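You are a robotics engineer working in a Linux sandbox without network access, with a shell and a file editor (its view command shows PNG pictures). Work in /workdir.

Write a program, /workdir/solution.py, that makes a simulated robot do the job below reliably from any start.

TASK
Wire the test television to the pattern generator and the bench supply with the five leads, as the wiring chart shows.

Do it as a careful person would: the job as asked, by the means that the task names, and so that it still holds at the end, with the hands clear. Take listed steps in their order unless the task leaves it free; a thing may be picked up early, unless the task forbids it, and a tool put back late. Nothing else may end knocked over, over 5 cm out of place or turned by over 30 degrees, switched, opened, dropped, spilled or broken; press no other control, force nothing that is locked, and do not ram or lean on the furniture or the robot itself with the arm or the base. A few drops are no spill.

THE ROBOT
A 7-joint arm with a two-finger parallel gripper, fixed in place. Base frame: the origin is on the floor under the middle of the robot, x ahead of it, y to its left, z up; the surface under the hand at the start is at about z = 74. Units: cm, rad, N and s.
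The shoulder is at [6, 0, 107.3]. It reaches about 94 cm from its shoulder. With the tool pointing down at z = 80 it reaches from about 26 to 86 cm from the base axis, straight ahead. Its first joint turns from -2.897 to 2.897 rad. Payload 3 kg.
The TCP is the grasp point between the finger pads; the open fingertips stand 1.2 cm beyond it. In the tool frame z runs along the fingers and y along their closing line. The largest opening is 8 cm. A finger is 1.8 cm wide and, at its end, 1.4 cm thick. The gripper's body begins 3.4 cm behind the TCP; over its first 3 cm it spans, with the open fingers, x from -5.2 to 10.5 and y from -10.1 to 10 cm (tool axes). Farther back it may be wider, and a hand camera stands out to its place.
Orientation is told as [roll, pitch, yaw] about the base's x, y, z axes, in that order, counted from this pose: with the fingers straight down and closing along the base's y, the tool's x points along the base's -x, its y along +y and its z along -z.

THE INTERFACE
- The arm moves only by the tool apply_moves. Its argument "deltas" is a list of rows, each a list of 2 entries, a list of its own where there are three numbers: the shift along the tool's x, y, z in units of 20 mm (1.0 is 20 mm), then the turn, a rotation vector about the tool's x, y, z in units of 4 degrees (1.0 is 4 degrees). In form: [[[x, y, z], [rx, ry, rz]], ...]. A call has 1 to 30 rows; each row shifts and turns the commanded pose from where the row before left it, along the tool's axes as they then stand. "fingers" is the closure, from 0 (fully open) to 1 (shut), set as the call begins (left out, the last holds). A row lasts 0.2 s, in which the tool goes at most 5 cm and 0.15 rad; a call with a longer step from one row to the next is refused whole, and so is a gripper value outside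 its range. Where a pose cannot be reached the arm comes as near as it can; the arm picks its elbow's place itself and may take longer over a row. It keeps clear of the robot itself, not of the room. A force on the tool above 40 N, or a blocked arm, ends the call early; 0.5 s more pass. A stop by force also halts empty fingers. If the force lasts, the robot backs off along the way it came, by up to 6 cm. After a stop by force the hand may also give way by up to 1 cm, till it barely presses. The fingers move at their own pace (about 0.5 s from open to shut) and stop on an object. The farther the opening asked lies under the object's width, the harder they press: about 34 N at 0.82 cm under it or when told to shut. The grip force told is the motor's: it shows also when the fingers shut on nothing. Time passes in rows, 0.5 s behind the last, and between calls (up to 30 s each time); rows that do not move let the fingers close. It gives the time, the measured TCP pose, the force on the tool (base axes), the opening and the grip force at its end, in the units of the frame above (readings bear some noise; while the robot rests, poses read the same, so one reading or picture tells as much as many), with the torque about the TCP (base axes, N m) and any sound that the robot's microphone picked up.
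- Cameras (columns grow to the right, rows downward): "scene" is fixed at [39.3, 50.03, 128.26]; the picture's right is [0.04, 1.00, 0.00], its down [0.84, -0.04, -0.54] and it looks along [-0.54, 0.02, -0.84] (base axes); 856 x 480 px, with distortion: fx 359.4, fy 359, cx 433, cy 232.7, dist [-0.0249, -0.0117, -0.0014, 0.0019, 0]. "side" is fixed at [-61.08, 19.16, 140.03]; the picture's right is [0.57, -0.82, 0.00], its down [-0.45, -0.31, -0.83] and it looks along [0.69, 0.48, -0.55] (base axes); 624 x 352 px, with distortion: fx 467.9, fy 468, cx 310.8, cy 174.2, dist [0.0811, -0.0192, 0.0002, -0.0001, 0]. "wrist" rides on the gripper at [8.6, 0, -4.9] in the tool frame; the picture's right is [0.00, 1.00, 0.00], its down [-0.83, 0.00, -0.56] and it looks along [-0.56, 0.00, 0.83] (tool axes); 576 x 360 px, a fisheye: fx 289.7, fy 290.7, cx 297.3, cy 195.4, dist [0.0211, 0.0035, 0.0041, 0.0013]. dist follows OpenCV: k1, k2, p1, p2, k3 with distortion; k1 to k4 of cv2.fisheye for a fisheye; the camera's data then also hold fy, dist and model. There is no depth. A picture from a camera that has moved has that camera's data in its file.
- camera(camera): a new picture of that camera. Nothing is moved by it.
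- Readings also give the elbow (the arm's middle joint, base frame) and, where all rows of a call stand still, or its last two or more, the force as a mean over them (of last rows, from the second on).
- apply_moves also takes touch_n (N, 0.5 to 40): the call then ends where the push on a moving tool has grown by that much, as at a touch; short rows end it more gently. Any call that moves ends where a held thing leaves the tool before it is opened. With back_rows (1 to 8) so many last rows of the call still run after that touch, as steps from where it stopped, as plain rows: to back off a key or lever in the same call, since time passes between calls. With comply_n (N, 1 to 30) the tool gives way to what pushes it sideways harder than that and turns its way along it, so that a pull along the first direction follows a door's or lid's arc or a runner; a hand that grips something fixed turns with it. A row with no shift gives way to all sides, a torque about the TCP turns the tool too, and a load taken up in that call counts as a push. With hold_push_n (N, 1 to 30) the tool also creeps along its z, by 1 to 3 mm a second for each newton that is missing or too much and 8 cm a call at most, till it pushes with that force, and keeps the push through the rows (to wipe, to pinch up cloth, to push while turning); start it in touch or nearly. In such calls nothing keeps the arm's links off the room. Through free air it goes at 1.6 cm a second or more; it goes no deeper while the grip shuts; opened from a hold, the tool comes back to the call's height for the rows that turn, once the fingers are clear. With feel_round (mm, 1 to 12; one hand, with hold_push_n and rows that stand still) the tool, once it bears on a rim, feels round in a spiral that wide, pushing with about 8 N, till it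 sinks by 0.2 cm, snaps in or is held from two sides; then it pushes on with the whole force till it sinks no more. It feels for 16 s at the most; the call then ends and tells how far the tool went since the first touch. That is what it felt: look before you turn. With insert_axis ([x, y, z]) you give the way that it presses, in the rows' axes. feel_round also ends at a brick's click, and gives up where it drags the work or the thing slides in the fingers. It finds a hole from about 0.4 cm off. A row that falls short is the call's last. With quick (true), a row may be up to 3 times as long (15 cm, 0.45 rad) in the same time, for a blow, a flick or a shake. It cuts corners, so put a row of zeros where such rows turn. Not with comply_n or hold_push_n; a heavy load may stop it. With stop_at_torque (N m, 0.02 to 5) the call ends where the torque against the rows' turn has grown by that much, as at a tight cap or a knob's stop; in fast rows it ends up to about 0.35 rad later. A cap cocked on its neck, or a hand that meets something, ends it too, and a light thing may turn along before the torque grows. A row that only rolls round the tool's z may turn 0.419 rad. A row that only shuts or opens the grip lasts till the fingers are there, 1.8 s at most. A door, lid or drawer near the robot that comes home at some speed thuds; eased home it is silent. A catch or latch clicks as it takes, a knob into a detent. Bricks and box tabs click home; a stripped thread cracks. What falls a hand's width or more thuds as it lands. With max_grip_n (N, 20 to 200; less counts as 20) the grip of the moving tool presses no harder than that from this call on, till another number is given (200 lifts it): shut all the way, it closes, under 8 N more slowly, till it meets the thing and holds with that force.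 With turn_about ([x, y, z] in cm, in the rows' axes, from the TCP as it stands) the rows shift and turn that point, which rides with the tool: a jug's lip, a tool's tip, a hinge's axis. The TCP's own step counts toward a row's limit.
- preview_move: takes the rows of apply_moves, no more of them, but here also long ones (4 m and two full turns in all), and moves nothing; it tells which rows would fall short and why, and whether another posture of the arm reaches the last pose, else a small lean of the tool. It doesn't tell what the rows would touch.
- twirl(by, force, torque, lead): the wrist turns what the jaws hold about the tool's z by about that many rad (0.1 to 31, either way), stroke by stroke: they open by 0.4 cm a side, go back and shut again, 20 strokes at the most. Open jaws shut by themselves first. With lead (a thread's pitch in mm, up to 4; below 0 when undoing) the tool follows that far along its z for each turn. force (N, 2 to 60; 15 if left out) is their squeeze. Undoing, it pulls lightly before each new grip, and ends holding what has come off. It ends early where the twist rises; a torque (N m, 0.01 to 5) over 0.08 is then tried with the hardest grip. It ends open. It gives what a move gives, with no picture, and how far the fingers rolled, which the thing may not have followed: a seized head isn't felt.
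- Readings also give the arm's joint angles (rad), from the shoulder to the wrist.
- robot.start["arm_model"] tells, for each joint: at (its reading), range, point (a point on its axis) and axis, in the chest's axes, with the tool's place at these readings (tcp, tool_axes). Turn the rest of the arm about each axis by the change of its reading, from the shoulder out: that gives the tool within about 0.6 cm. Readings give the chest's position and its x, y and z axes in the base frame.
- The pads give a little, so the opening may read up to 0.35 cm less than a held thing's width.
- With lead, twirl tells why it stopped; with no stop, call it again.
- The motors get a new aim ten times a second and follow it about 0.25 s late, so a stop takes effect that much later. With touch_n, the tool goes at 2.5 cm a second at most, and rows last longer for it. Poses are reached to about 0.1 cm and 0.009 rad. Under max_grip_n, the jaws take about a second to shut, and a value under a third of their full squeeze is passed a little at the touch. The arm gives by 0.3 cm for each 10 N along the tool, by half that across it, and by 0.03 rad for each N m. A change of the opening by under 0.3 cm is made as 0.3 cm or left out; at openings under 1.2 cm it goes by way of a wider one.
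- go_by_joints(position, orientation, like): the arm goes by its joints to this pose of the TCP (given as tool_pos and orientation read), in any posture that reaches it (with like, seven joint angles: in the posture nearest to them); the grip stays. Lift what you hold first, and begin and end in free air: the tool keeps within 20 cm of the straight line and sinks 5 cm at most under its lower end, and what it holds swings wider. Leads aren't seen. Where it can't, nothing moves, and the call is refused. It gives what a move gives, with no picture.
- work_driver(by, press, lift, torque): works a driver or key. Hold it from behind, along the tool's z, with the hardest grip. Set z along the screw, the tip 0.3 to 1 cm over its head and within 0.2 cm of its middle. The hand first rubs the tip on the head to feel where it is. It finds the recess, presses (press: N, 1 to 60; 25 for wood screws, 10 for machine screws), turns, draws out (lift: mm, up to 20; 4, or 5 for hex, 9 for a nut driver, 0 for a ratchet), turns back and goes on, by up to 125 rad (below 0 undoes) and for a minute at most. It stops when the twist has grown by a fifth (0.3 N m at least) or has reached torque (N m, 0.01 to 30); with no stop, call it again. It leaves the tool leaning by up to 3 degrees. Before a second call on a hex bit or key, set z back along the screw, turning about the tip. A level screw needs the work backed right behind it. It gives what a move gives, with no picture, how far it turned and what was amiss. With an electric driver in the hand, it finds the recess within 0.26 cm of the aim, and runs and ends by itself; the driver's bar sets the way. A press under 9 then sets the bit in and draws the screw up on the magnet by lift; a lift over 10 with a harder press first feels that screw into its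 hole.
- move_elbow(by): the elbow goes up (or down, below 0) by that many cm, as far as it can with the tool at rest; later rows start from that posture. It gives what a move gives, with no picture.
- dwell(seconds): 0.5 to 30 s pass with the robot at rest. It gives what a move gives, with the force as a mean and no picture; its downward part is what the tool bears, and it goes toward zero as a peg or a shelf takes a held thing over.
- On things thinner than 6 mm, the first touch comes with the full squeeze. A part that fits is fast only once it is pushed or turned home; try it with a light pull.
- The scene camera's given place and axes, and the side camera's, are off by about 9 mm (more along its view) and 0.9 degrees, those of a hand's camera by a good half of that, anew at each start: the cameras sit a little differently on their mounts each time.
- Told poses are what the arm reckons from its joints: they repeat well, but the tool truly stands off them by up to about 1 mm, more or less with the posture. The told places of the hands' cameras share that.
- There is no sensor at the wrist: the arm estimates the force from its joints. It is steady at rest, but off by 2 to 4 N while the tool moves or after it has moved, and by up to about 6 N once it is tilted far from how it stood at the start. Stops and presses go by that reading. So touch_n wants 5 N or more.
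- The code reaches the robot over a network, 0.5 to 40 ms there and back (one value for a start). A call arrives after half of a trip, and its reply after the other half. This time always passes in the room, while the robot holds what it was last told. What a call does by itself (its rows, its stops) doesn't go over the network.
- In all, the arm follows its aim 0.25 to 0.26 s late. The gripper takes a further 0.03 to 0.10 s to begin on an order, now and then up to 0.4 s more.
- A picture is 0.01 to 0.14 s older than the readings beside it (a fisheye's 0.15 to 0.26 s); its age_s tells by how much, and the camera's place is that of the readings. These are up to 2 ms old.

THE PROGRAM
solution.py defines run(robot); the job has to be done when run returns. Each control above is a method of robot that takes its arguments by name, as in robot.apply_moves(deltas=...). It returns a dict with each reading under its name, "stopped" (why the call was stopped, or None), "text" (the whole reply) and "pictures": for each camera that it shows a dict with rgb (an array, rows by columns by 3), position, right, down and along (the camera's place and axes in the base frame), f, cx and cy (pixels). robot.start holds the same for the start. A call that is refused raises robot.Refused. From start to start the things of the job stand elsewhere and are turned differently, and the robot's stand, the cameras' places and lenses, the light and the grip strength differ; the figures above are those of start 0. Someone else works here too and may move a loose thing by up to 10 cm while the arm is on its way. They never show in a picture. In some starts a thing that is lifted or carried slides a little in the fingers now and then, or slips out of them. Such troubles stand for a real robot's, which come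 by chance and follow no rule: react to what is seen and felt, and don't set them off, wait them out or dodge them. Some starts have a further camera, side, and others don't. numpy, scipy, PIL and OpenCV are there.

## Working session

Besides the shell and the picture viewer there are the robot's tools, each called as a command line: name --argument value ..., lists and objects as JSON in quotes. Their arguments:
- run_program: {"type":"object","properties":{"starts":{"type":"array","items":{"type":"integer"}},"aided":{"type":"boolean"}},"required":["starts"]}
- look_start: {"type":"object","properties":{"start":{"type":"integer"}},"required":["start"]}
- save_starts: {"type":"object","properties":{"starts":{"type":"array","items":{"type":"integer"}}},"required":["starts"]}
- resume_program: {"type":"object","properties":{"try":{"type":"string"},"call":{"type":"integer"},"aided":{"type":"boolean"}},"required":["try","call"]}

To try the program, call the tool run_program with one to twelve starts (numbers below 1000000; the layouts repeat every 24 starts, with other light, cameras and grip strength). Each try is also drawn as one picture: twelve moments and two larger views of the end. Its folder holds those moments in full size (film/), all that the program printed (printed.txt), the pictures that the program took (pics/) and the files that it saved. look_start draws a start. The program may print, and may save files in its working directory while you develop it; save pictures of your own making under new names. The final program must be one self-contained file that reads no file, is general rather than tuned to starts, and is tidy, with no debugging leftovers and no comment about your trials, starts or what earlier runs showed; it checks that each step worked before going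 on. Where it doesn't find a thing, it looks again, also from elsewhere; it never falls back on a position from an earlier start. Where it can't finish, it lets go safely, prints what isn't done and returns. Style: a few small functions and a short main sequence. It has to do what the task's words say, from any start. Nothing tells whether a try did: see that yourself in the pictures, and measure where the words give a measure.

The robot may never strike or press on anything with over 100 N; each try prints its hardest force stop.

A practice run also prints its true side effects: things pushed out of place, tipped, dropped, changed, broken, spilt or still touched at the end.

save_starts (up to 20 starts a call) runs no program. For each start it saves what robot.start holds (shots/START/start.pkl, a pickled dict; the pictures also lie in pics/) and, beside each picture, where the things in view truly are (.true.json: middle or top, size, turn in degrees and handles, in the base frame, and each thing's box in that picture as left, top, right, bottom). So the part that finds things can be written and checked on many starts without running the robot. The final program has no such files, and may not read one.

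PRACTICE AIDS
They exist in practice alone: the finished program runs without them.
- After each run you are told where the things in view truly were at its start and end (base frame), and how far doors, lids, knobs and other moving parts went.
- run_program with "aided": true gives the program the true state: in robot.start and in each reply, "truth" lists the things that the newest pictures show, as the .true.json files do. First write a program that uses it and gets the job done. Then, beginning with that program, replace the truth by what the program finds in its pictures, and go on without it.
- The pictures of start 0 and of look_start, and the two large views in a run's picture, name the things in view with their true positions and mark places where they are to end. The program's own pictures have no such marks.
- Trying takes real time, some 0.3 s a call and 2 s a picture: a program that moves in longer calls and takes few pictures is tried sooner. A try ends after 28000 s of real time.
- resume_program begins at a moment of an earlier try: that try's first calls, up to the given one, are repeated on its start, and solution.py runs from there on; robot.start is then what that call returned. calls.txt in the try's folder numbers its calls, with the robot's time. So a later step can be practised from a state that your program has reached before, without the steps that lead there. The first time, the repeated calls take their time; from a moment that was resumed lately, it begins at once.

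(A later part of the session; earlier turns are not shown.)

```bash
cd /workdir && cat dev/plan.py
```

```text
CHART = {"blue": (("supply", 0), ("television", 4)),
         "black": (("generator", 3), ("television", 2)),
         "yellow": (("generator", 1), ("television", 1)),
         "white": (("generator", 0), ("television", 0)),
         "red": (("generator", -1), ("television", -1))}
GRIP_TILT = 0.17
OVER_AXIS = 1.12
ANCHOR = 21
Grip = namedtuple("Grip", "place height way tilt opening")
Step = namedtuple("Step", "cost action plug grip")
NO_STEP = Step(0, None, None, None)

# The hand's outline: (forward, above the grasp point, half width) of its body, camera, fingertips and front box.
EDGES = [(1.8, 3.4, 10.1), (-1.8, 3.4, 10.1), (3.2, 5.5, 10.1), (-3.2, 5.5, 10.1), (-7.7, 5.2, 2), (-9.7, 4, 2),
         (0.9, -1.1, 1.4), (-0.9, -1.1, 1.4), *((forward, 4.43, 2.2) for forward in np.linspace(3.4, 5.2, 10))]
HULL = np.array([(forward, y, above) for forward, above, half in EDGES for y in np.linspace(-half, half, int(half) + 3)])

# How the hand rakes: (way, tilt, height, how far its lowest edge trails, where its back comes low, extra cost).
RAKES = ((FACING, 0.35, 1.5, 0.43, 10.5, 0), (-FACING, -0.7, 1.54, -0.09, 6.8, 2.5))


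def cheapest(steps):
    return min(steps, key=lambda step: step.cost, default=None)


class Plan:
    """Weighs what can be done next with the loose plugs as they lie."""

    def __init__(self, bench, mat, empty):
        self.bench, self.mat, self.empty = bench, mat, empty
        self.filled = [bench.mouth(s) for lead in CHART for s in CHART[lead] if s not in empty[lead]]
        found = {lead: [p for p in mat.plugs(lead) if not self.is_in(p)] for lead in CHART}
        self.plugs = [plug for lead in CHART for plug in found[lead][:len(empty[lead])]]
        self.miscounted = {lead for lead in CHART if sum(p.score > 0.83 for p in found[lead]) != len(empty[lead])}

    def is_in(self, plug):
        raised = plug.place + plug.slant * (SOCKET_Z - TABLE - plug.height)
        return abs(plug.way - FACING) < 0.5 and any(abs(raised - mouth - 2j) < 1.8 for mouth in self.filled)

    def fits(self, grip, also=()):
        """Whether the arm reaches a grip with the hand clear of the boxes, the wall and the plugs that are in."""
        pose = self.bench.pose(*grip[:4])
        bearing = np.arctan2(pose[1], pose[0])
        wrist = pose[:3] - 20.7 * tool_axes(pose)[:, 2] - 8.8 * heading(bearing) - SHOULDER
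        if not (29 < np.linalg.norm(wrist) < 70 and abs(pose[5] - bearing - np.pi / 4) < 2.72 + 0.35 * abs(grip.tilt)):
            return False
        side = (HULL[:, 0] + 1j * HULL[:, 2]) * np.exp(1j * grip.tilt)
        places = grip.place + grip.way * (side.real + 1j * HULL[:, 1])
        s, d = places.real, places.imag
        top = np.where(d < 0.25, np.where(s < self.bench.mouth(("television", 5)).real, 7.1, 10.2), 0.0)
        top[s > self.bench.mouth(("supply", 3.8)).real] += 3
        for mouth in [*self.filled, *also]:
            top = np.maximum(top, (abs(s - mouth.real) < 1.8) * np.interp(d, [5, 6, 9, 12], [5.5, 4.8, 4.5, 0]))
        return bool(np.all((grip.height + side.imag > top) & (s > self.bench.wall + 0.5)))

    def socket_for(self, plug):
        sockets = self.empty[plug.lead]
        mate = [p.place for p in self.plugs if p.lead == plug.lead and p is not plug] + [plug.cord[ANCHOR]]
        return sockets[0] if plug.place.real > mate[0].real else sockets[-1]

    def side(self, plug):
        """+1 for the left end of a lead, -1 for the right one."""
        return -1 if self.socket_for(plug)[0] == "television" else 1

    def swung(self, plug, grip, place, way):
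        """Where a grip goes when its plug is laid elsewhere; None if the wrist would wind a loop into the cord."""
        spin = way / plug.way
        target = grip._replace(place=place + (grip.place - plug.place) * spin, way=grip.way * spin)
        turned = self.bench.pose(*target[:4])[5] - self.bench.pose(*grip[:4])[5]
        wanted = np.angle(way * self.side(plug)) - np.angle(plug.way * self.side(plug))
        return target if abs(turned - wanted) < 1 else None

    def around(self, plug):
        """Maps of all things but this plug, and of those among them that stand higher than a cord."""
        places = self.mat.places
        tall = cv2.morphologyEx(self.mat.things, cv2.MORPH_OPEN, cv2.getStructuringElement(cv2.MORPH_ELLIPSE, (11, 11)))
        for other in self.plugs:
            tall[outline(other, places, 0.0)] = 1
        for mouth in self.filled:
            tall[(abs(places.real - mouth.real) < 1.5) & (places.imag < 10)] = 1
        keep = ~outline(plug, places, 0.35)
        return np.maximum(self.mat.things, tall) * keep, tall * keep

    def area(self, image, place, way, *box):
        return self.mat.at(image, place + way * patch(*box)).sum() * 0.04

    def drag(self, plug, other):
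        """How much another loose plug would be dragged along because its cord touches this plug or lies on its cord."""
        if other.lead == plug.lead or abs(other.place - plug.place) > 30:
            return 0
        half = WIDTH[plug.lead] / 2 + 0.7
        if self.area(np.float32(self.mat.colours[other.lead] > 0.7), plug.place, plug.way, -2.3, 1.2, -half, half) > 0.15:
            return 7
        path = np.linspace(plug.cord[:ANCHOR], plug.cord[1:ANCHOR + 1], 6, endpoint=False).T.ravel()
        under = (self.mat.at(self.mat.colours[other.lead], path) > 0.7) & (abs(path - other.place) < 22)
        return 7 * (1 - under.argmax() / len(path)) * (under.sum() > 1)

    def burden(self, plug):
        """How much other leads lie on a plug and its cord."""
        others = np.float32(sum(self.mat.colours[lead] > 0.7 for lead in LEADS if lead != plug.lead))
        on_plug = self.area(others, plug.place, plug.way, -2.4, 1.3 + PIN[plug.lead], -0.3, 0.3)
        return min(4, 10 * on_plug) + sum(self.drag(plug, other) for other in self.plugs)

    def stretches(self, plug, count):
        """Number, place and direction of the points of a plug's cord that are plain to see."""
        plain = self.mat.at(self.mat.colours[plug.lead], plug.cord) > 0.35
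        return [(k, plug.cord[k], unit(plug.cord[k - 1] - plug.cord[k + 1])) for k in range(1, count) if plain[k]]

    def holds(self, plug, low, tall):
        """The ways to take a plug by its body, with the fingertips above any cords that lie beside it."""
        for aside in (0, 0.6, -0.6, 1.2, -1.2, 1.8, -1.8, 2.4, -2.4, 2.9, -2.9):
            opening = min(8, WIDTH[plug.lead] + 0.9 + 2 * abs(aside))
            for along in (-0.3, 0.3, -0.8):
                place, half = plug.place + plug.way * complex(along, aside), opening / 2 + 1.55
                cords, things = (self.area(image, place, plug.way, -1, 1.3, -half, half) for image in (low, tall))
                cost = 0.4 * abs(aside) + 0.8 * abs(along + 0.3) + 8 * things + 0.7 * cords
                height = plug.height + OVER_AXIS - 0.15 * (cords < 0.05)
                for way, tilt in ((plug.way, GRIP_TILT), (plug.way, 0), (-plug.way, 0)):
                    grip = Grip(place, height - 0.12 * (tilt == 0), way, tilt, opening)
                    if self.fits(grip):
                        yield cost + 0.2 * (tilt == 0), grip

    def pinches(self, plug, low):
        """The ways to take a plug by its cord, where nothing else lies."""
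        for k, point, along in self.stretches(plug, 12):
            mess = sum(self.area(low, point, along * sign, -1.2, 1.2, 0.6, 2.3) for sign in (1, -1))
            for way, tilt in ((along, 0), (-along, 0), (along, 0.26), (-along, 0.26)):
                grip = Grip(point, 1.33 + 0.7 * tilt, way, tilt, 1.4)
                if self.fits(grip):
                    yield 2 + 0.25 * k + tilt + 25 * mess, grip

    def hooks(self, plug):
        """Where the shut fingers can come down behind a cord or its plug, each with a cost and the room left."""
        edges = [(0.2 * k, point) for k, point, along in self.stretches(plug, 38) if abs(along.real) > 0.6 and point.imag < 12]
        if abs(plug.way.real) > 0.6:
            edges += [(2.5 + along, plug.place + along * plug.way - 0.5j * (WIDTH[plug.lead] - 0.8)) for along in (-0.4, 0.5, 1.4)]
        for cost, point in edges:
            for way, tilt, height, trail, back, extra in RAKES:
                grips = [(behind, Grip(point - 1j * (behind + trail), height, way, tilt, 0)) for behind in (0.85, 0.6, 0.37)]
                behind, grip = next((pair for pair in grips if self.fits(pair[1])), (0, None))
                if grip:
                    yield cost + extra + 3 * (0.85 - behind), grip, (point - grip.place).imag, back
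                if behind > 0.8:
                    break

    def rakes(self, plug, low, tall):
        """The ways to draw a plug away from the boxes with hooked fingers; the opening stands for the stroke."""
        for cost, grip, room, back in self.hooks(plug) if plug.place.imag < 9.7 else ():
            cost += 2.4 * self.area(tall, grip.place, 1, -1.6, 1.6, -1.4, 0.8)
            cost += 0.6 * self.area(tall, grip.place, 1, -2.2, 2.2, back - 0.7, back + 0.7)
            for stroke in {max(1.5, goal - plug.place.imag) for goal in (8.8, 11.2)}:
                landing = 1.5 * min(3, self.area(tall, plug.place, 1, -3, 3, 0, stroke + 3.5)) + 0.8 * (plug.place.imag + stroke < 11)
                mess = 0.6 * self.area(tall + 0.7 * low, grip.place, 1, -1.5, 1.5, room + 0.6, stroke + 1.5)
                yield cost + landing + mess, grip._replace(opening=stroke + room - 0.6)

    def options(self, plug):
        """The best way to plug in, to move and to rake a plug, each a step or None."""
        low, tall = self.around(plug)
        holds, burden = list(self.holds(plug, low, tall)), self.burden(plug)
        mouth = self.bench.mouth(self.socket_for(plug))
        wiring = cheapest(Step(cost + burden + 3 * (plug.height > 1), "plug_in", plug, grip) for cost, grip in holds
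                          if grip.tilt and self.swung(plug, grip, mouth + 8j, FACING))
        moving = cheapest(Step(cost + burden, "lay_free", plug, grip) for cost, grip in [*holds, *self.pinches(plug, low)])
        raking = cheapest(Step(cost, "rake", plug, grip) for cost, grip in self.rakes(plug, low, tall))
        return wiring, moving, raking

    def covers(self, socket, places):
        """Which places the cord from a socket would come to lie over."""
        aside = (places - self.bench.mouth(socket)).real * (-1 if socket[0] == "television" else 1)
        return (-8 < aside) & (aside < 3) & (places.imag < 21)

    def harm(self, plug, other, wiring):
        """How much harder it gets to take another plug, by its own best wiring step, once this one is in."""
        socket = self.socket_for(plug)
        mouth = self.bench.mouth(socket)
        blocked = not self.fits(wiring.grip, [mouth]) if wiring else abs(other.place - mouth) < 16
        return 0 if other is plug else 25 if blocked else 15 * self.covers(socket, other.place)

    def label(self, step):
        return step.action, self.socket_for(step.plug)

    def choose(self, tried):
        """The most promising next step, or None; steps that were tried before count for less."""
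        def dearer(step, by):
            count = tried.count(self.label(step))
            return step._replace(cost=step.cost + by + {"plug_in": 2.5, "rake": 0.7 * count, "lay_free": 2.5 * count}[step.action] * count)

        options = [(plug, *self.options(plug)) for plug in self.plugs]
        deep = any(not wiring and (moving or raking) for _, wiring, moving, raking in options)
        cramped = [plug for plug, wiring, moving, raking in options if (wiring or raking or moving or NO_STEP).cost > 2.5]
        steps = [dearer(wiring, 25 * deep + 0.03 * abs(self.bench.mouth(self.socket_for(plug)) + 10)
                        + sum(self.harm(plug, p, w) for p, w, _, _ in options)) for plug, wiring, _, _ in options if wiring]
        first = cheapest(steps)
        for plug, wiring, moving, raking in options:
            harmed = first and self.harm(first.plug, plug, wiring)
            if raking and (harmed or not wiring or wiring.cost > 1.5):
                steps.append(dearer(raking, 1))
            if moving:
                in_the_way = not wiring or any(self.drag(p, plug) or abs((p.place - plug.place).real) < 6
                                               and -3 < (plug.place - p.place).imag < 10 for p in cramped)
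                steps.append(dearer(moving, 4 if in_the_way else 7 if harmed else 45))
        note("  options", " ".join(f"{a[:4]}-{p.lead[:3]}{p.place.real:.0f}:{c:.1f}" for c, a, p, g in sorted(steps, key=lambda s: s[0])[:8]))
        return cheapest(steps)

    def free_spot(self, plug, grip):
        """The grip moved to where its plug lies flat and free, out of the way, and without a pull on its cord."""
        low, tall = self.around(plug)
        for point in plug.cord[:12]:
            low[abs(self.mat.places - point) < 0.8] = 0
        side, own = self.side(plug), self.socket_for(plug)
        places = patch(self.bench.wall + 8, 27, 13, 40, 1.0)
        slew = np.angle((places - plug.cord[ANCHOR]) * side)
        ways = side * np.exp(1j * np.clip(slew, -0.6, 0.6))
        cost = 0.15 * abs(places - plug.place) + 6 * (abs(places - plug.place) < 3) + 12 * np.maximum(0, abs(slew) - 0.6)
        cost += 0.15 * np.maximum(0, 20 - abs(places - plug.cord[ANCHOR]))
        for image, room, stretch in ((tall, 4, [-2, 0, 2.5]), (low, 1.5, [-2, 0, 2.5]), (low, 0.7, np.arange(-7, -2, 0.7))):
            free = ndimage.distance_transform_edt(image == 0) * STEP
            cost += 3 * np.maximum(0, room - self.mat.at(free, places[:, None] + np.outer(ways, stretch)).min(1))
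        cord = np.linspace(places, plug.cord[ANCHOR], 20)
        for other in self.plugs:
            if other.lead != plug.lead:
                cost += 1.5 * np.maximum(0, 4 - abs(cord - other.place).min(0))
                cost += 3 * (other.place.imag < 11) * (abs((places - other.place).real) < 7) * (places.imag < 17)
        cost += 9 * np.any([self.covers(s, places - 1.5j) | (abs(places - self.bench.mouth(s) - 12j) < 7)
                            for lead in CHART for s in CHART[lead] if s != own], axis=0)
        for socket in set(CHART[plug.lead]) - set(self.empty[plug.lead]):
            cost += 3 * np.maximum(0, abs(places - self.bench.mouth(socket) - 7j) - 39)
        for k in np.argsort(cost)[:400]:
            target = self.swung(plug, grip, places[k], ways[k])
            if target and self.fits(target) and self.fits(Grip(places[k], RADIUS + OVER_AXIS, ways[k], GRIP_TILT, 0)):
                return target._replace(height=min(target.height, RADIUS + OVER_AXIS))
        return None
```

```bash
cd /workdir && cat dev/job.py; cat dev/dbg.py
```

```text
CARRY = 8.5
HOME = 1.5
MOST_STEPS = 36


class Job:
    """Does the steps and keeps count of the sockets that are still empty."""

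    def __init__(self, arm, bench):
        self.arm, self.bench = arm, bench
        self.empty = {lead: list(sockets) for lead, sockets in CHART.items()}
        self.tried = []

    def go(self, place, height, way=FACING, tilt=0.0, **options):
        return self.arm.move(self.bench.pose(place, height, way, tilt), **options)

    def here(self):
        return self.bench.place(self.arm.pose[:3])

    def rise(self, height):
        self.arm.shift(max(0, TABLE + height - self.arm.aim[2]) * UP)

    def open(self, gap):
        self.arm.move(fingers=float(np.clip(1 - gap / 8, 0, 1)), rest=2)

    def look_from(self, places, height, tilt):
        self.rise(14)
        views = []
        for place in sorted(places, key=lambda p: abs(p - self.here())):
            self.go(place, height, tilt=tilt, rest=1, fingers=0.0)
            self.arm.straighten_elbow()
            views.append(self.arm.look())
        return views

    def look_down(self, attempt):
        """Looks down on both halves of the bench, from other places on later attempts."""
        aside = (0, 4 + 3j, -4 + 5j, 6 - 1j, 8j)[attempt % 5]
        views = self.look_from([12 + 12j + aside, -26 + 13j + aside], 34, -0.38)
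        self.plan = Plan(self.bench, Mat(self.bench, views), self.empty)

    def check_plug(self, plug):
        """Looks at a plug from close by; gives it as it lies now, or None if it is not there."""
        corner = complex(plug.place.real - 8, max(0.4, plug.place.imag - 8))
        near = TopView(self.bench, self.arm.look(), corner, 16 + 16j, plug.height)
        place, way, score = near.fit(plug.lead, *near.fit(plug.lead, plug.place, plug.way)[:2])
        shift = (place - plug.place) / plug.way
        note("  close", np.round(shift, 2), np.degrees(np.angle(way / plug.way)), score)
        if score < 0.6 or abs(shift) > 1.5:
            return None
        return plug._replace(place=place, way=way) if abs(shift) > 0.5 and score > 0.9 else plug

    def grasp(self, grip):
        """Comes down gently on a grip and shuts the fingers; True if they hold something of the right size."""
        arm = self.arm
        self.go(grip.place, grip.height + 2, grip.way, grip.tilt, step=2)
        self.go(*grip[:4], step=0.3, touch_n=6)
        st(self, "  down")
        if arm.pose[2] > TABLE + grip.height + 0.3:
            return False
        arm.move(fingers=1.0, rest=4)
        st(self, "  shut")
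        self.held = arm.gap
        if not (0.9 < arm.gap < 2.4 if grip.opening > 1.5 else 0.1 < arm.gap < 0.5):
            self.open(grip.opening)
            return False
        return True

    def take(self, plug, grip):
        """Closes the fingers on a plug or its cord; gives the plug as last seen, or None if it is not held."""
        self.go(grip.place, 16, grip.way, grip.tilt, fingers=1 - grip.opening / 8)
        if not self.go(grip.place, CARRY, grip.way, grip.tilt, rest=1):
            return None
        if grip.opening > 1.5:
            seen = self.check_plug(plug)
            if seen is None and self.tried.count(self.tried[-1]) % 2:
                return None
            if seen and seen is not plug:
                spin = seen.way / plug.way
                grip, plug = grip._replace(place=seen.place + (grip.place - plug.place) * spin, way=grip.way * spin), seen
        return plug if self.grasp(grip) else None

    def carry(self, plug, grip, target):
        """Draws a held plug from under what may lie on it and brings it over the target; False if that failed."""
        back = grip._replace(place=self.here() - 2 * plug.way, height=grip.height + 0.8)
        if self.plan.fits(back):
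            self.go(*back[:4], step=1.2)
        self.rise(CARRY)
        arrived = self.go(target.place, CARRY, target.way, target.tilt, step=2.5)
        st(self, "  carried")
        return arrived and self.arm.gap > self.held - 0.25

    def put_down(self):
        """Lowers what is still held to the mat and lets it go."""
        if self.arm.gap > 0.1:
            self.arm.shift((TABLE + 3.5 - self.arm.aim[2]) * UP, step=1.5)
            self.arm.shift((TABLE + 1.8 - self.arm.aim[2]) * UP, step=0.3, touch_n=6)
        self.open(self.arm.gap + 1.2)

    def lay_free(self, plug, grip):
        target = self.plan.free_spot(plug, grip)
        if target and self.take(plug, grip):
            note("  target", np.round(target.place, 1), np.degrees(np.angle(target.way)))
            self.carry(plug, grip, target)
            self.put_down()

    def rake(self, plug, grip):
        """Hooks the shut fingers behind a cord and draws it away from the boxes."""
        arm, (place, height, way, tilt, stroke) = self.arm, grip
        if not self.go(place + 4j, 14, way, tilt, fingers=1.0, rest=1):
            return
        self.go(place + 3j, 6.5, way, tilt, step=2)
        self.go(place + 0.4j, 3.3, way, tilt, step=1)
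        for above, step in ((1, 0.3), (0.3, 0.3), (0, 0.08)):
            if not self.go(place, height + above, way, tilt, step=step, touch_n=6):
                break
        st(self, "  down")
        if arm.pose[2] < TABLE + 2.5:
            arm.shift(-stroke * self.bench.ahead, step=1, rest=1)
            st(self, "  raked")
            arm.shift(1.5 * UP + 0.7 * self.bench.ahead)
        else:
            arm.shift(2 * UP - 2 * self.bench.ahead)

    def rock(self, socket, tilt):
        """Eases off and tips the hand to a new tilt about the mouth of a socket."""
        arm, mouth = self.arm, self.bench.socket(*socket)
        swing = turn((-tilt - arm.pose[4]) * self.bench.left)
        position = mouth + swing @ (arm.pose[:3] - mouth) - 0.1 * self.bench.ahead
        arm.move(make_pose(position, 0, -tilt, self.bench.yaw), step=0.3, rest=1)

    def push_home(self, socket, place):
        """Pushes the held plug in, feeling for the hole and rocking it where it binds; True once it snaps in."""
        arm, ahead = self.arm, self.bench.ahead
        arm.heard = ""
        for lean in (0, 0.08, -0.08, 0.16):
            if lean:
                self.rock(socket, GRIP_TILT + lean)
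                note("  rock", lean)
            arm.shift(((self.here() - place).imag + 0.3) * ahead, step=0.2, touch_n=6)
            arm.move(rest=4, hold_push_n=26, feel_round=4, insert_axis=(ahead @ tool_axes(arm.aim)).tolist())
            arm.aim = arm.pose
            st(self, "  feel"); note("  short", np.round(self.here() - place, 2))
            if "snap" not in arm.heard and (self.here() - place).imag < 0.7:
                arm.shift(1.2 * ahead, step=0.1, touch_n=28)
                st(self, "  more"); note("  short", np.round(self.here() - place, 2))
            if "snap" in arm.heard or arm.gap < self.held - 0.25 or (self.here() - place).imag < -0.4:
                break
        return "snap" in arm.heard

    def let_go(self):
        self.open(self.arm.gap + 0.9)
        self.arm.shift(5 * UP - 1.5 * self.bench.ahead)

    def withdraw(self, spare):
        """Takes a plug that did not go in away from the sockets and lays it down."""
        if self.here().imag < 7:
            self.arm.shift(-3 * self.bench.ahead, step=1)
        if self.arm.gap > 0.1:
            self.rise(CARRY)
            self.go(spare.place, CARRY, spare.way, spare.tilt, step=2.5)
        self.put_down()

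    def plug_in(self, plug, grip):
        """Takes a plug by its body and pushes it home; lays it down again if it does not snap in."""
        arm, bench, socket = self.arm, self.bench, self.plan.socket_for(plug)
        spare = self.plan.free_spot(plug, grip) or grip
        plug = self.take(plug, grip)
        if plug is None:
            return
        place = bench.mouth(socket) + 1j * (HOME + ((plug.place - self.here()) / plug.way).real)
        height = bench.socket(*socket)[2] - TABLE + (arm.pose[2] - TABLE - plug.height)
        if abs(arm.gap - WIDTH[plug.lead] + 0.12) < 0.2 and self.carry(plug, grip, grip._replace(place=place + 7j, way=FACING)):
            self.go(place + 1j * (PIN[plug.lead] + 1.5), CARRY, tilt=GRIP_TILT)
            ready = self.go(place + 1j * (PIN[plug.lead] + 0.5), height, tilt=GRIP_TILT, step=1.5, rest=1)
            st(self, "  pre"); arm.look()
            if ready and arm.gap > self.held - 0.25 and self.push_home(socket, place):
                self.empty[plug.lead].remove(socket)
                return self.let_go()
        self.withdraw(spare)

    def seat(self, lead, socket, out):
        """Takes a plug that stands proud of its socket and pushes it home, or else pulls it out."""
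        self.tried.append(("seat", socket))
        place = self.bench.mouth(socket) + 1j * (HOME + 0.3)
        grip = Grip(place + 1j * out, SOCKET_Z - TABLE + 0.8, FACING, GRIP_TILT, WIDTH[lead] + 0.9)
        self.rise(14)
        self.go(grip.place + 2j, 14, tilt=GRIP_TILT, fingers=1 - grip.opening / 8)
        if not self.grasp(grip):
            return None
        if self.push_home(socket, place) or out < 0.6:
            return self.let_go()
        self.withdraw(grip._replace(place=place + 22j))

    def inspect(self):
        """Looks straight down on the sockets and pushes home what stands proud; True if all was as counted."""
        views = self.look_from([8 - 2j, -22 - 2j], 30, 0.0)
        as_counted = True
        for lead, sockets in CHART.items():
            out = {s: plug_in_socket(self.bench, views, lead, self.bench.mouth(s) + 1j * HOME) for s in sockets}
            empty = [s for s in sockets if out[s] is None]
            for socket in sockets:
                allowed = 0.5 + 0.2 * self.tried.count(("seat", socket))
                if socket not in empty and (socket in self.empty[lead] or out[socket] > allowed):
                    note(len(LOG), "SEAT", lead, socket[0], "grip", out[socket])
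                    self.seat(lead, socket, out[socket])
                    as_counted = False
            as_counted &= empty == self.empty[lead]
            self.empty[lead] = empty
        note("  inspected", as_counted)
        return as_counted

    def all_in(self):
        return not any(self.empty.values())

    def do_next_step(self):
        """Looks at the mat and does the most promising step; False if there is none."""
        repeats = self.tried.count(self.tried[-1]) - 1 if self.tried else 0
        for attempt in range(5):
            self.look_down(repeats + attempt)
            note("t", self.arm.reply["clock"], " ".join(f"{p.lead[:3]}({p.place.real:.0f},{p.place.imag:.0f}){p.score:.2f}" for p in self.plan.plugs), self.plan.miscounted or "")
            in_doubt = any(("plug_in", s) in self.tried for lead in self.plan.miscounted for s in CHART[lead])
            mark = len(LOG)
            if in_doubt and attempt == 0 and not self.inspect():
                return True
            step = self.plan.choose(self.tried)
            if step:
                _, action, plug, grip = step
                note(mark, action.upper(), plug.lead, np.round(plug.place, 1), "grip", np.round((grip.place - plug.place) / plug.way, 1), grip.height, grip.tilt, grip.opening)
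                self.tried.append(self.plan.label(step))
                getattr(self, step.action)(step.plug, step.grip)
                return True
        return False

    def finish(self):
        """Takes the hand clear and tells what is not done."""
        self.rise(14)
        self.go(-8 + 20j, 30, rest=2, fingers=0.0)
        for lead, sockets in self.empty.items():
            for box, _ in sockets:
                print(f"Not done: the {lead} lead is not plugged into the {box}.")


def main(robot):
    arm = Arm(robot)
    bench = survey(arm)
    if bench is None:
        print("Not done: the sockets were not found, so no lead is plugged in.")
        return
    job = Job(arm, bench)
    TRACK.append(job)
    for _ in range(MOST_STEPS):
        if job.all_in() and job.inspect() or not (job.all_in() or job.do_next_step()):
            break
    job.finish()
    print("steps", len(job.tried))

import pickle, time, sys
np.set_printoptions(suppress=True, precision=2, linewidth=200)
LOG=[]; TRACK=[]; LIMIT=30
def look(self):
    rep=self.robot.camera(camera='wrist'); pic=dict(rep['pictures']['wrist'])
    v=View(pic,self.mount,self.balance); v.fingertips = v.project(self.pose[:3] + tool_axes(self.pose) @ [1.1, 0, 1.3])[1]
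    job=TRACK[0] if TRACK else None
    LOG.append(dict(tag=sys._getframe(2 if sys._getframe(1).f_code.co_name=='look_from' else 1).f_code.co_name,pic=pic,pose=self.pose.copy(),truth=rep.get('truth'),gap=self.gap,mount=self.mount.copy(),balance=self.balance,clock=self.reply['clock'],
        bench=(job.bench.origins,job.bench.yaw) if job else None, empty={k:list(x) for k,x in job.empty.items()} if job else None))
    return v
Arm.look=look
NOTES=open('notes.txt','w')
def note(*a):
    print(*[round(float(x),2) if isinstance(x,(float,np.floating)) else x for x in a],file=NOTES,flush=True)
def st(job,tag):
    arm=job.arm; r=arm.reply
    note(tag,np.round(job.bench.place(arm.pose[:3]),1),arm.pose[2]-TABLE,'F',np.round(r['force']).astype(int),'gap',arm.gap,(r['stopped'] or '')[:70].replace('stopped in row','row').replace('the force on the tool','F'),*[l for l in r['text'].split('\n') if 'heard' in l])
def run(robot):
    try: main(robot)
    finally: pickle.dump(LOG,open('log.pkl','wb'))
```

```bash
cd /workdir && cat dev/see.py; cat dev/lib.py dev/ov.py dev/ch.py dev/res.py dev/brief.sh; ls runs | tail -30
```

```text
LEADS = ("blue", "black", "yellow", "white", "red")
WIDTH = {"blue": 1.3, "black": 2.1, "yellow": 1.3, "white": 1.3, "red": 1.3}
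PIN = {"blue": 1.0, "black": 0.9, "yellow": 1.4, "white": 1.4, "red": 1.4}
RADIUS = 0.65
STEP = 0.1
Plug = namedtuple("Plug", "lead place way height cord score slant")


def patch(a0, a1, b0, b1, step=0.2):
    """Points that fill a rectangle, as complex numbers."""
    a, b = (np.linspace(lo, hi, int((hi - lo) / step + 1.5)) for lo, hi in ((a0, a1), (b0, b1)))
    return np.add.outer(a, 1j * b).ravel()


def colour_maps(log):
    """For each lead, how much every pixel of a top view has its colour rather than the mat's (0 to 1)."""
    small = cv2.resize(log, None, fx=STEP / 0.4, fy=STEP / 0.4, interpolation=cv2.INTER_AREA)
    ground = cv2.medianBlur(np.uint8(np.clip(small * 45, 0, 255)), 19).astype(np.float32) / 45 + 0.011
    r, g, b = np.moveaxis(log - cv2.resize(blur(ground, 1.5), log.shape[1::-1]), -1, 0)
    yellow = np.minimum((g - b - 0.25) / 0.6, (r - b) / 1.0)
    red = (r - g - 0.4 - 0.5 * np.maximum(g - b, 0)) / 0.6
    dull = 1 - np.clip(blur(np.clip(np.maximum(red, yellow), 0, 1), 1) * 4, 0, 1)
    dark = np.minimum((-g - 0.15) / 0.4, (blur(r - b, 1.5) + 0.08) / 0.13)
    grey = np.minimum((r - b - 0.1) / 0.25, (-b - 0.05) / 0.2)
    maps = {"yellow": yellow, "red": red,
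            "blue": np.minimum((b - g - 0.06) / 0.25, (b - r - 0.08) / 0.35),
            "white": np.minimum((np.exp(b) - 0.95) / 0.35, (np.exp(r) - 1.15) / 0.9) * dull,
            "black": np.maximum(dark, grey) * dull}
    return {lead: np.clip(m, 0, 1) for lead, m in maps.items()}


def silhouette(lead, places, slant):
    """How a plug that points along +1 covers these places when seen with the given slant per cm of height."""
    up = np.linspace(-RADIUS, RADIUS, 9)[:, None]
    z = places + slant * up
    radial = np.hypot(z.imag, up)
    body = np.maximum(abs(z.real) - 1.5, abs(z.imag) - WIDTH[lead] / 2 if lead == "black" else radial - RADIUS)
    tail = np.maximum(z.real, radial - np.interp(z.real, [-2.6, -2.4, -1.5], [0.22, 0.36, 0.45]))
    return np.clip(0.5 - np.minimum(body, tail).min(0) / 0.3, 0, 1)


def likeness(colour, model):
    """How well a colour map suits a silhouette (1 at the best); a faint map counts for less."""
    return np.corrcoef(colour + 1e-6 * model, model)[0, 1] * min(1, colour @ model / (model @ model) / 0.6)


def outline(plug, places, margin):
    """Which of the places a plug covers, from its pin to the start of its cord."""
    z = (places - plug.place) / plug.way
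    return (abs(z.imag) < WIDTH[plug.lead] / 2 + margin) & (z.real > -2.3 - margin) & (z.real < 1.5 + PIN[plug.lead] + margin)


class TopView:
    """A camera view laid flat on a level plane at the given height."""

    def __init__(self, bench, view, corner, size, height=RADIUS):
        self.places = corner + np.arange(0, size.real, STEP) + 1j * np.arange(0, size.imag, STEP)[:, None]
        self.height = height
        points = bench.spot(self.places, height)
        self.slant = (bench.place(view.eye) - self.places) / (view.eye[2] - TABLE - height)
        self.seen = view.sees(points) & (view.project(points)[..., 1] < view.fingertips)
        log = view.sample(points)
        log[~self.seen] = np.median(log[self.seen], axis=0)
        self.colours = {lead: m * self.seen for lead, m in colour_maps(log).items()}
        bright = sum(m for lead, m in self.colours.items() if lead != "black")
        self.hidden = {lead: np.clip(2 * (bright - m * (lead != "black")) + ~self.seen, 0, 1) for lead, m in self.colours.items()}

    def at(self, image, places):
        pixel = (np.asarray(places) - self.places[0, 0]) / STEP
        return ndimage.map_coordinates(image, [pixel.imag, pixel.real], order=1)

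    def trace(self, lead, place, way, length):
        """Follows a cord in steps of 1 cm; gives its points and how plain each is."""
        bends = np.linspace(-0.6, 0.6, 25)
        points, plain = [], []
        for _ in range(length):
            ways = way * np.exp(1j * bends)
            ahead = place + np.outer(ways, np.linspace(0.4, 2.6, 12))
            seen = np.maximum(self.at(self.colours[lead], ahead), 0.25 * self.at(self.hidden[lead], ahead)).mean(1)
            best = np.argmax(seen - 0.25 * bends ** 2)
            way = ways[best]
            place += way
            across = 1j * way * np.linspace(-0.5, 0.5, 11)
            weights = self.at(self.colours[lead], place + across)
            place += weights @ across / (weights.sum() + 0.5)
            points.append(place)
            plain.append(seen[best])
        return np.array(points), np.array(plain)

    def fit(self, lead, place, way):
        """The pose near the given one in which a plug's silhouette suits the colour best, and how well."""
        window = patch(-3.6, 2.7, -2.1, 2.1, 0.15)
        window = window[(window.real < 1.6) | (abs(window.imag) > WIDTH[lead] / 2)]
        model = silhouette(lead, window, self.at(self.slant, [place])[0] / way)
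        shown = self.at(self.hidden[lead], place + way * window) < 0.5
        share = model[shown].sum() / model.sum()
        if share < 0.4:
            return place, way, 0.0
        window, model = window[shown], model[shown]

        def pose(x):
            return place + way * complex(*x[:2]), way * np.exp(1j * x[2])

        def misfit(x):
            centre, axis = pose(x)
            return self.at(self.colours[lead], centre + axis * window) - x[3] * model

        fit = least_squares(misfit, [0, 0, 0, 0.9], max_nfev=15, ftol=1e-3)
        return *pose(fit.x), likeness(fit.fun + fit.x[3] * model, model) * (0.8 + 0.2 * share)

    def plugs(self, lead):
        """All that looks like a plug of this lead with a cord behind it."""
        ways = np.exp(1j * np.arange(24) * np.pi / 12)
        for peak in peaks(blur(self.colours[lead], 5), 15, 0.42):
            middle = self.places[tuple(peak)]
            tail = self.at(self.colours[lead] + 0.3 * self.hidden[lead], middle - np.outer(ways, patch(1.2, 3.6, -0.2, 0.2))).mean(1)
            for way in ways[(tail >= np.roll(tail, 1)) & (tail > np.roll(tail, -1)) & (tail > 0.2)]:
                place, way, score = self.fit(lead, *self.fit(lead, middle, way)[:2])
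                cord, plain = self.trace(lead, place - 2.3 * way, -way, 40)
                score -= 0.6 * max(0, 0.35 - np.median(plain[:7]))
                if score > 0.7:
                    yield Plug(lead, place, way, self.height, cord, score, self.at(self.slant, [place])[0])


class Mat:
    """What lies in front of the boxes, seen from above from several places."""

    def __init__(self, bench, views):
        self.tops = [TopView(bench, view, bench.wall + 0.5 + 0.4j, 88 + 44j) for view in views]
        self.places, self.at = self.tops[0].places, self.tops[0].at
        steepest = np.argmin([abs(top.slant) + 9 * ~top.seen for top in self.tops], axis=0)
        self.colours = {lead: np.choose(steepest, [top.colours[lead] for top in self.tops]) for lead in LEADS}
        self.things = np.float32(sum(self.colours.values()) > 0.45)

    def plugs(self, lead):
        """The plugs of a lead, the plainest first; where two views show one, they also give its height."""
        found = sorted((p for top in self.tops for p in top.plugs(lead)), key=lambda p: 0.15 * abs(p.slant) - p.score)
        plugs = []
        while found:
            plug = found.pop(0)
            for other in found:
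                if abs(plug.slant - other.slant) > 0.4 and abs(plug.way - other.way) < 0.4:
                    rise = (other.place - plug.place) / (plug.slant - other.slant)
                    if abs(rise.imag) < 0.5 and -0.5 < rise.real < 4:
                        found = [p for p in found if abs(p.place - other.place) > 2]
                        rise = rise.real * (rise.real > 0.8)
                        plug = plug._replace(place=plug.place + plug.slant * rise, height=plug.height + rise)
                        break
            plugs.append(plug)
            found = [p for p in found if abs(p.place - plug.place) > 2.5]
        return plugs


def plug_in_socket(bench, views, lead, home):
    """How far the plug in a socket stands out beyond its home, or None if there is none."""
    view, height = min(views, key=lambda v: abs(bench.place(v.eye) - home)), SOCKET_Z - TABLE
    strip = np.arange(-9, 9, STEP) + 1j * np.arange(0, 3.6, STEP)[:, None]
    log = blur(view.sample(bench.spot(home + strip, height)), 0.7)
    tint, near = log[..., 0] - log[..., 2], abs(strip.real) < 1.8
    tint = abs(tint - np.median(tint, axis=1, keepdims=True))[near]
    colour = np.clip(tint / max(0.25, 0.9 * np.percentile(tint, 90)), 0, 1)
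    slant = (bench.place(view.eye) - home) / (view.eye[2] - TABLE - height)
    score, out = max((likeness(colour, silhouette(lead, strip[near] / FACING + out, slant / FACING)), out)
                     for out in np.arange(-0.6, 1.5, 0.1))
    note("   likeness", lead, score, out)
    return out if score > 0.5 else None
import pickle,sys,json,time; sys.path.insert(0,'dev')
exec(open('dev/core.py').read()+open('dev/see.py').read()+open('dev/plan.py').read()+open('dev/job.py').read())
from mont import mont
np.set_printoptions(precision=2,suppress=True,linewidth=200)
def note(*a): pass
COL=dict(blue=(255,80,0),black=(0,200,0),yellow=(0,255,255),white=(255,255,255),red=(0,0,255))
def paint(M): return np.clip(sum(M[k][...,None]*np.float32(COL[k]) for k in M),0,255).astype(np.uint8)
def draw(plan,plugs,im=None):
    im=paint(plan.colours) if im is None else im; px=lambda z:(int(((z-plan.places[0,0])/STEP).real),int(((z-plan.places[0,0])/STEP).imag))
    for p in plugs:
        cv2.arrowedLine(im,px(p.place),px(p.place+3.5*p.way),(255,0,255),1)
        for c in p.cord: cv2.circle(im,px(c),1,(255,0,255),-1)
        cv2.putText(im,'%.2f h%.1f'%(p.score,p.height),px(p.place-1.3j),0,0.45,(255,200,255),1)
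    return im
import glob
def load(r):
    return pickle.load(open((glob.glob('runs/'+r+'*') or [r])[0]+'/log.pkl','rb')) if not r.startswith('runs') else pickle.load(open(r+'/log.pkl','rb'))
def view(e):
    v=View(e['pic'],e['mount'],e['balance']); v.fingertips = v.project(e['pose'][:3] + tool_axes(e['pose']) @ [1.1, 0, 1.3])[1]; return v
def bench_of(e): return Bench(*e['bench'])
def top(b,views,plan,gain=1.3):
    pts=b.spot(plan.places,0.6); out=np.zeros(pts.shape,np.uint8); best=np.full(pts.shape[:2],1e9)
    for v in views:
        dist=np.where(v.sees(pts),np.linalg.norm(pts-v.eye,axis=-1),1e9); m=dist<best; best[m]=dist[m]
        out[m]=np.clip(v.sample(pts,v.picture['rgb'])[...,::-1]*gain,0,255).astype(np.uint8)[m]
    return out
def over(L,i):
    "the overview whose second picture is entry i"
    b=bench_of(L[i]); vs=[view(L[i-1]),view(L[i])]
    return b,vs,Mat(b,vs)
def truth(e,b):
    return [(t['name'].split()[0],b.place(np.array(t['centre'])),t['centre'][2]-TABLE,np.exp(1j*(np.radians(t['yaw'])-b.yaw)),t['tilt']) for t in e['truth'] if t['name'].endswith('plug')]
exec(open('dev/lib.py').read())
ims=[]; labs=[]
for arg in sys.argv[2:]:
    r,idx=arg.split(':'); L=pickle.load(open(f'runs/{r}/log.pkl','rb'))
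    for i in eval(idx+','):
        labs.append(i); b,vs,plan=over(L,i-1); P=[p for l in LEADS for p in plan.plugs(l)]
        if 'r' in sys.argv[1]: ims.append(top(b,vs,plan))
        if 'b' in sys.argv[1]: ims.append(draw(plan,P,top(b,vs,plan)))
        if 'm' in sys.argv[1]: ims.append(draw(plan,P))
mont(ims,*((2,'v/m.png',0.8) if len(ims)<7 else (3,'v/m.png',0.55)),labels=labs if len(labs)==len(ims) else None)
# replay the planner's choice on a logged overview
exec(open('dev/lib.py').read())
def note(*a): print(*a)
for arg in sys.argv[1:]:
    r,idx=arg.split(':'); L=pickle.load(open(f'runs/{r}/log.pkl','rb'))
    for i in eval(idx+','):
        t=time.time(); b,vs,mat=over(L,i-1); plan=Plan(b,mat,L[i-1]['empty']); t1=time.time()
        s=plan.choose([]); t2=time.time()
        if s:
            f=plan.free_spot(s.plug,s.grip); print(r,i,s.action,s.plug.lead,np.round(s.plug.place,1),np.round(s.grip.place,1),round(s.grip.opening,1),'spot',f and np.round(f.place,1),plan.miscounted,'t %.1f %.1f %.1f'%(t1-t,t2-t1,time.time()-t2))
# compact summary of runs: steps, kinds, anomalies
import sys,re,glob
for r in sorted(glob.glob('runs/'+sys.argv[1]+'*')):
    t=open(r+'/notes.txt').read(); steps=re.split(r'\n(?=\d+ [A-Z_]+ )',t)[1:]; out=[]
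    for s in steps:
        w=s.split(); k=w[1][0]+w[2][:3]
        if w[1]=='PLUG_IN': k=w[2][:3]+('' if 'snap' in s else '!'+w[0])+'~'*s.count('  rock')
        elif w[1]=='SEAT': k='SEAT'+w[2][:3]+w[0]
        elif w[1]=='LAY_FREE' and 'carried' not in s: k+='!'+w[0]
        if 'at 40 N' in s: k+='#F'+w[0]
        if 'inspected False' in s: k+='?'
        out.append(k)
    print(r[9:],len(steps),' '.join(out))
# one line per step
awk '/^[0-9]+ [A-Z_]+ /{printf "\n%s %s %s %s %s|", $1, substr($2,1,4), $3, $4, $6} /  close/{printf " c%s", $4} /  down/{printf " z%s", $3} /  shut/{for(i=1;i<=NF;i++) if($i=="gap") printf " g%s", $(i+1)} /  carried/{if($0~/row|left/) printf " CARRYSTOP"} /snap/{printf " SNAP"} /  short/{printf " %s", $2} /  rock/{printf " R%s", $2} /  bias/{printf " b%s", $2} /above 40|over 40/{printf " F40"} END{print ""}' $1/notes.txt
008_start5
009_start15
009_start22
009_start5
009_start8
010_start0
010_start2
011_start29
011_start31
011_start34
011_start39
011_start44
011_start45
012_start25
012_start27
012_start28
012_start30
012_start31
012_start33
012_start34
012_start35
013_start35
014_start28
014_start35
014_start36
014_start37
014_start38
014_start40
014_start41
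014_start42
```

```bash
cd /workdir && python dev/res.py 014; sh dev/brief.sh runs/014_start28 | cut -c1-110; grep -n "options" runs/014_start28/notes.txt | tail -14 | cut -c1-150
```

```text
start28 36 Rbla Rbla red whi yel Rbla blu Rbla Lwhi bla Lblu Lwhi Lblu Lbla Lred Lyel Lyel Lwhi Lbla Lred Lyel yel Lblu red Lbla whi bla Lblu Lblu Lblu Lblu Lblu Lblu Lblu Lblu Lblu
start35 21 Rbla Rbla Rbla Rbla Lblu Lbla Lred Rwhi Rwhi blu yel red bla whi Lwhi whi yel Lred red bla blu
start36 16 Rbla Rwhi Rwhi Lblu Rbla blu red whi blu yel bla Lred bla whi red yel
start37 25 Lblu Rbla Rbla Lred Rbla Lyel Lred Rwhi Rwhi Rwhi Rwhi Lred Lred Lwhi red yel blu bla whi red Lblu whi yel bla blu
start38 19 Rwhi Rbla Lblu Rbla Lred Lbla Lwhi Lblu Rbla blu whi yel red blu bla yel bla whi red
start40 19 Rbla Rbla Rwhi Rwhi blu yel~~#F23 Rbla bla yel whi Lred Lblu Lbla Lwhi whi red red blu bla
start41 22 Rbla Rbla Rwhi Lwhi Lyel Lred Rwhi yel Lwhi Lred red bla Lblu whi Lwhi blu whi yel red Lblu bla~ blu
start42 25 Rwhi Rbla Lwhi Lyel Lblu Rbla red yel Rbla bla blu whi yel red Lbla Lbla Lbla whi!65 Lbla whi!71 Lwhi!74 Lblu whi blu bla

12 RAKE black (22.3+6.8j) (-4.5-1.3j)| z1.52
14 RAKE black (-26.4+4.1j) (-3.7+1.1j)| z1.79
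16 PLUG red (23.5+22.3j) (-0.3-0j)| c0.99 z1.63 g1.14 SNAP (0.13-0.08j)
20 PLUG white (9.2+10j) (-0.3+0j)| c0.93 z1.7 g1.14 SNAP (0.14+0.19j)
24 PLUG yellow (24.9+17.7j) (-0.3+0j)| c0.99 z1.59 g1.14 SNAP (0.13+0.17j)
28 RAKE black (-26.8+9.5j) (-4+1.2j)| z1.47
30 PLUG blue (18.4+12.9j) (-0.3+0j)| c0.99 z1.69 g1.14 SNAP (0.15+0.25j)
34 RAKE black (23.2+8.6j) (-8.4-0.7j)| z1.82
36 LAY_ white (-39.6+9.2j) (-0.3-1.2j)| c0.98 z1.59 g1.14
39 PLUG black (23.6+9.5j) (0.3+1.2j)| c0.97 z1.8 g2.0 SNAP (0.16+0.08j)
43 LAY_ blue (-25.8+14.9j) (-4.3-0j)| z1.25 g0.26
45 LAY_ white (-34.7+25.5j) (-0.3+0j)| c0.98 z1.63 g1.14
48 LAY_ blue (-13.9+30.3j) (-0.3-0j)| c0.97 z1.63 g1.14
51 LAY_ black (-27.1+11.9j) (-0.3+0j)| c0.94 z1.6 g2.0
54 LAY_ red (-28.4+16.9j) (-0.3+0j)| c0.98 z1.82 g1.1
57 LAY_ yellow (-27.7+27.4j) (-0.3+0j)| c0.99 z1.74 g1.14
60 LAY_ yellow (-27+31.1j) (-0.3+0j)| c0.99 z1.78 g1.14
63 LAY_ white (-37.6+22.6j) (-0.3+0j)| c0.98 z1.78 g1.14
66 LAY_ black (-24.3+24.8j) (-0.3+0j)| c0.94 z2.01 g2.0
69 LAY_ red (-32.3+17.3j) (-0.3+0j)| c0.98 z1.59 g1.14
72 LAY_ yellow (-23.1+30.1j) (-0.3+0j)| c0.99 z1.74 g1.12
75 PLUG yellow (-28+30.2j) (-0.3+0j)| c0.99 z1.77 g1.14 SNAP (0.18-0.29j)
79 LAY_ blue (-17.5+31.6j) (-0.3-0j)| c0.97 z1.56 g1.14
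84 PLUG red (-35.4+16.3j) (-0.3-0j)| c0.99 z1.64 g1.14 SNAP (0.19-0.21j)
88 LAY_ black (-23.9+24.7j) (-0.3+0j)| c0.88 z1.83 g2.0
91 PLUG white (-35.1+22j) (-0.3-0j)| c0.98 z1.7 g1.12 SNAP (0.17-0.26j)
97 PLUG black (-22.9+27.6j) (-0.3+1.2j)| c0.92 z1.61 g2.0 SNAP (0.2-0.65j)
103 LAY_ blue (-15.9+29.2j) (-0.3+0j)| c0.97 z1.59 g1.14
108 LAY_ blue (-16.7+24.4j) (-0.3+0j)| c0.98 z1.65 g1.14
113 LAY_ blue (-13.4+23.4j) (-0.3-0j)| c0.98 z1.65 g1.17
118 LAY_ blue (-15.9+26.5j) (-0.3-0j)| c0.98 z1.63 g1.14
123 LAY_ blue (-16.2+23.3j) (-0.3+0j)| c0.98 z1.45 g1.14
128 LAY_ blue (-13.8+23.9j) (-0.3+0j)| c0.98 z1.64 g1.17
131 LAY_ blue (-14.6+27.4j) (-0.3-0j)| c0.98 z1.58 g1.14
136 LAY_ blue (-16.8+24.5j) (-0.3-0j)| c0.98 z1.58 g1.14
141 LAY_ blue (-14.6+23.2j) (-0.3+0j)| c0.98 z1.63 g1.14
191:  options lay_-blu-18:14.5 lay_-bla-22:25.5 plug-red-35:26.1 plug-whi-35:29.0 lay_-whi-35:30.0 plug-bla-22:36.8 lay_-red-35:55.5
200:  options plug-red-35:26.2 lay_-blu-15:27.8 plug-whi-35:28.7 lay_-bla-23:29.2 lay_-whi-35:29.7 plug-bla-23:40.5 lay_-red-35:55.6
210:  options lay_-bla-24:22.5 lay_-blu-15:28.0 plug-whi-35:29.3 lay_-whi-35:30.3 plug-bla-24:33.8
229:  options plug-whi-35:28.5 lay_-blu-16:28.6 plug-bla-23:28.6 lay_-whi-35:29.4 lay_-bla-23:29.8
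250:  options plug-bla-23:27.4 lay_-blu-16:27.5 lay_-bla-23:69.3
271:  options lay_-blu-16:27.1
290:  options lay_-blu-17:44.3
309:  options lay_-blu-13:67.5
328:  options lay_-blu-16:95.2
348:  options lay_-blu-16:127.7
357:  options lay_-blu-14:165.8
377:  options lay_-blu-15:207.5
397:  options lay_-blu-17:255.2
417:  options lay_-blu-15:307.5
```

```bash
cd /workdir && python dev/ov.py b 014_start28:12,43,48,51,79,108
```

```text
(no output)
```

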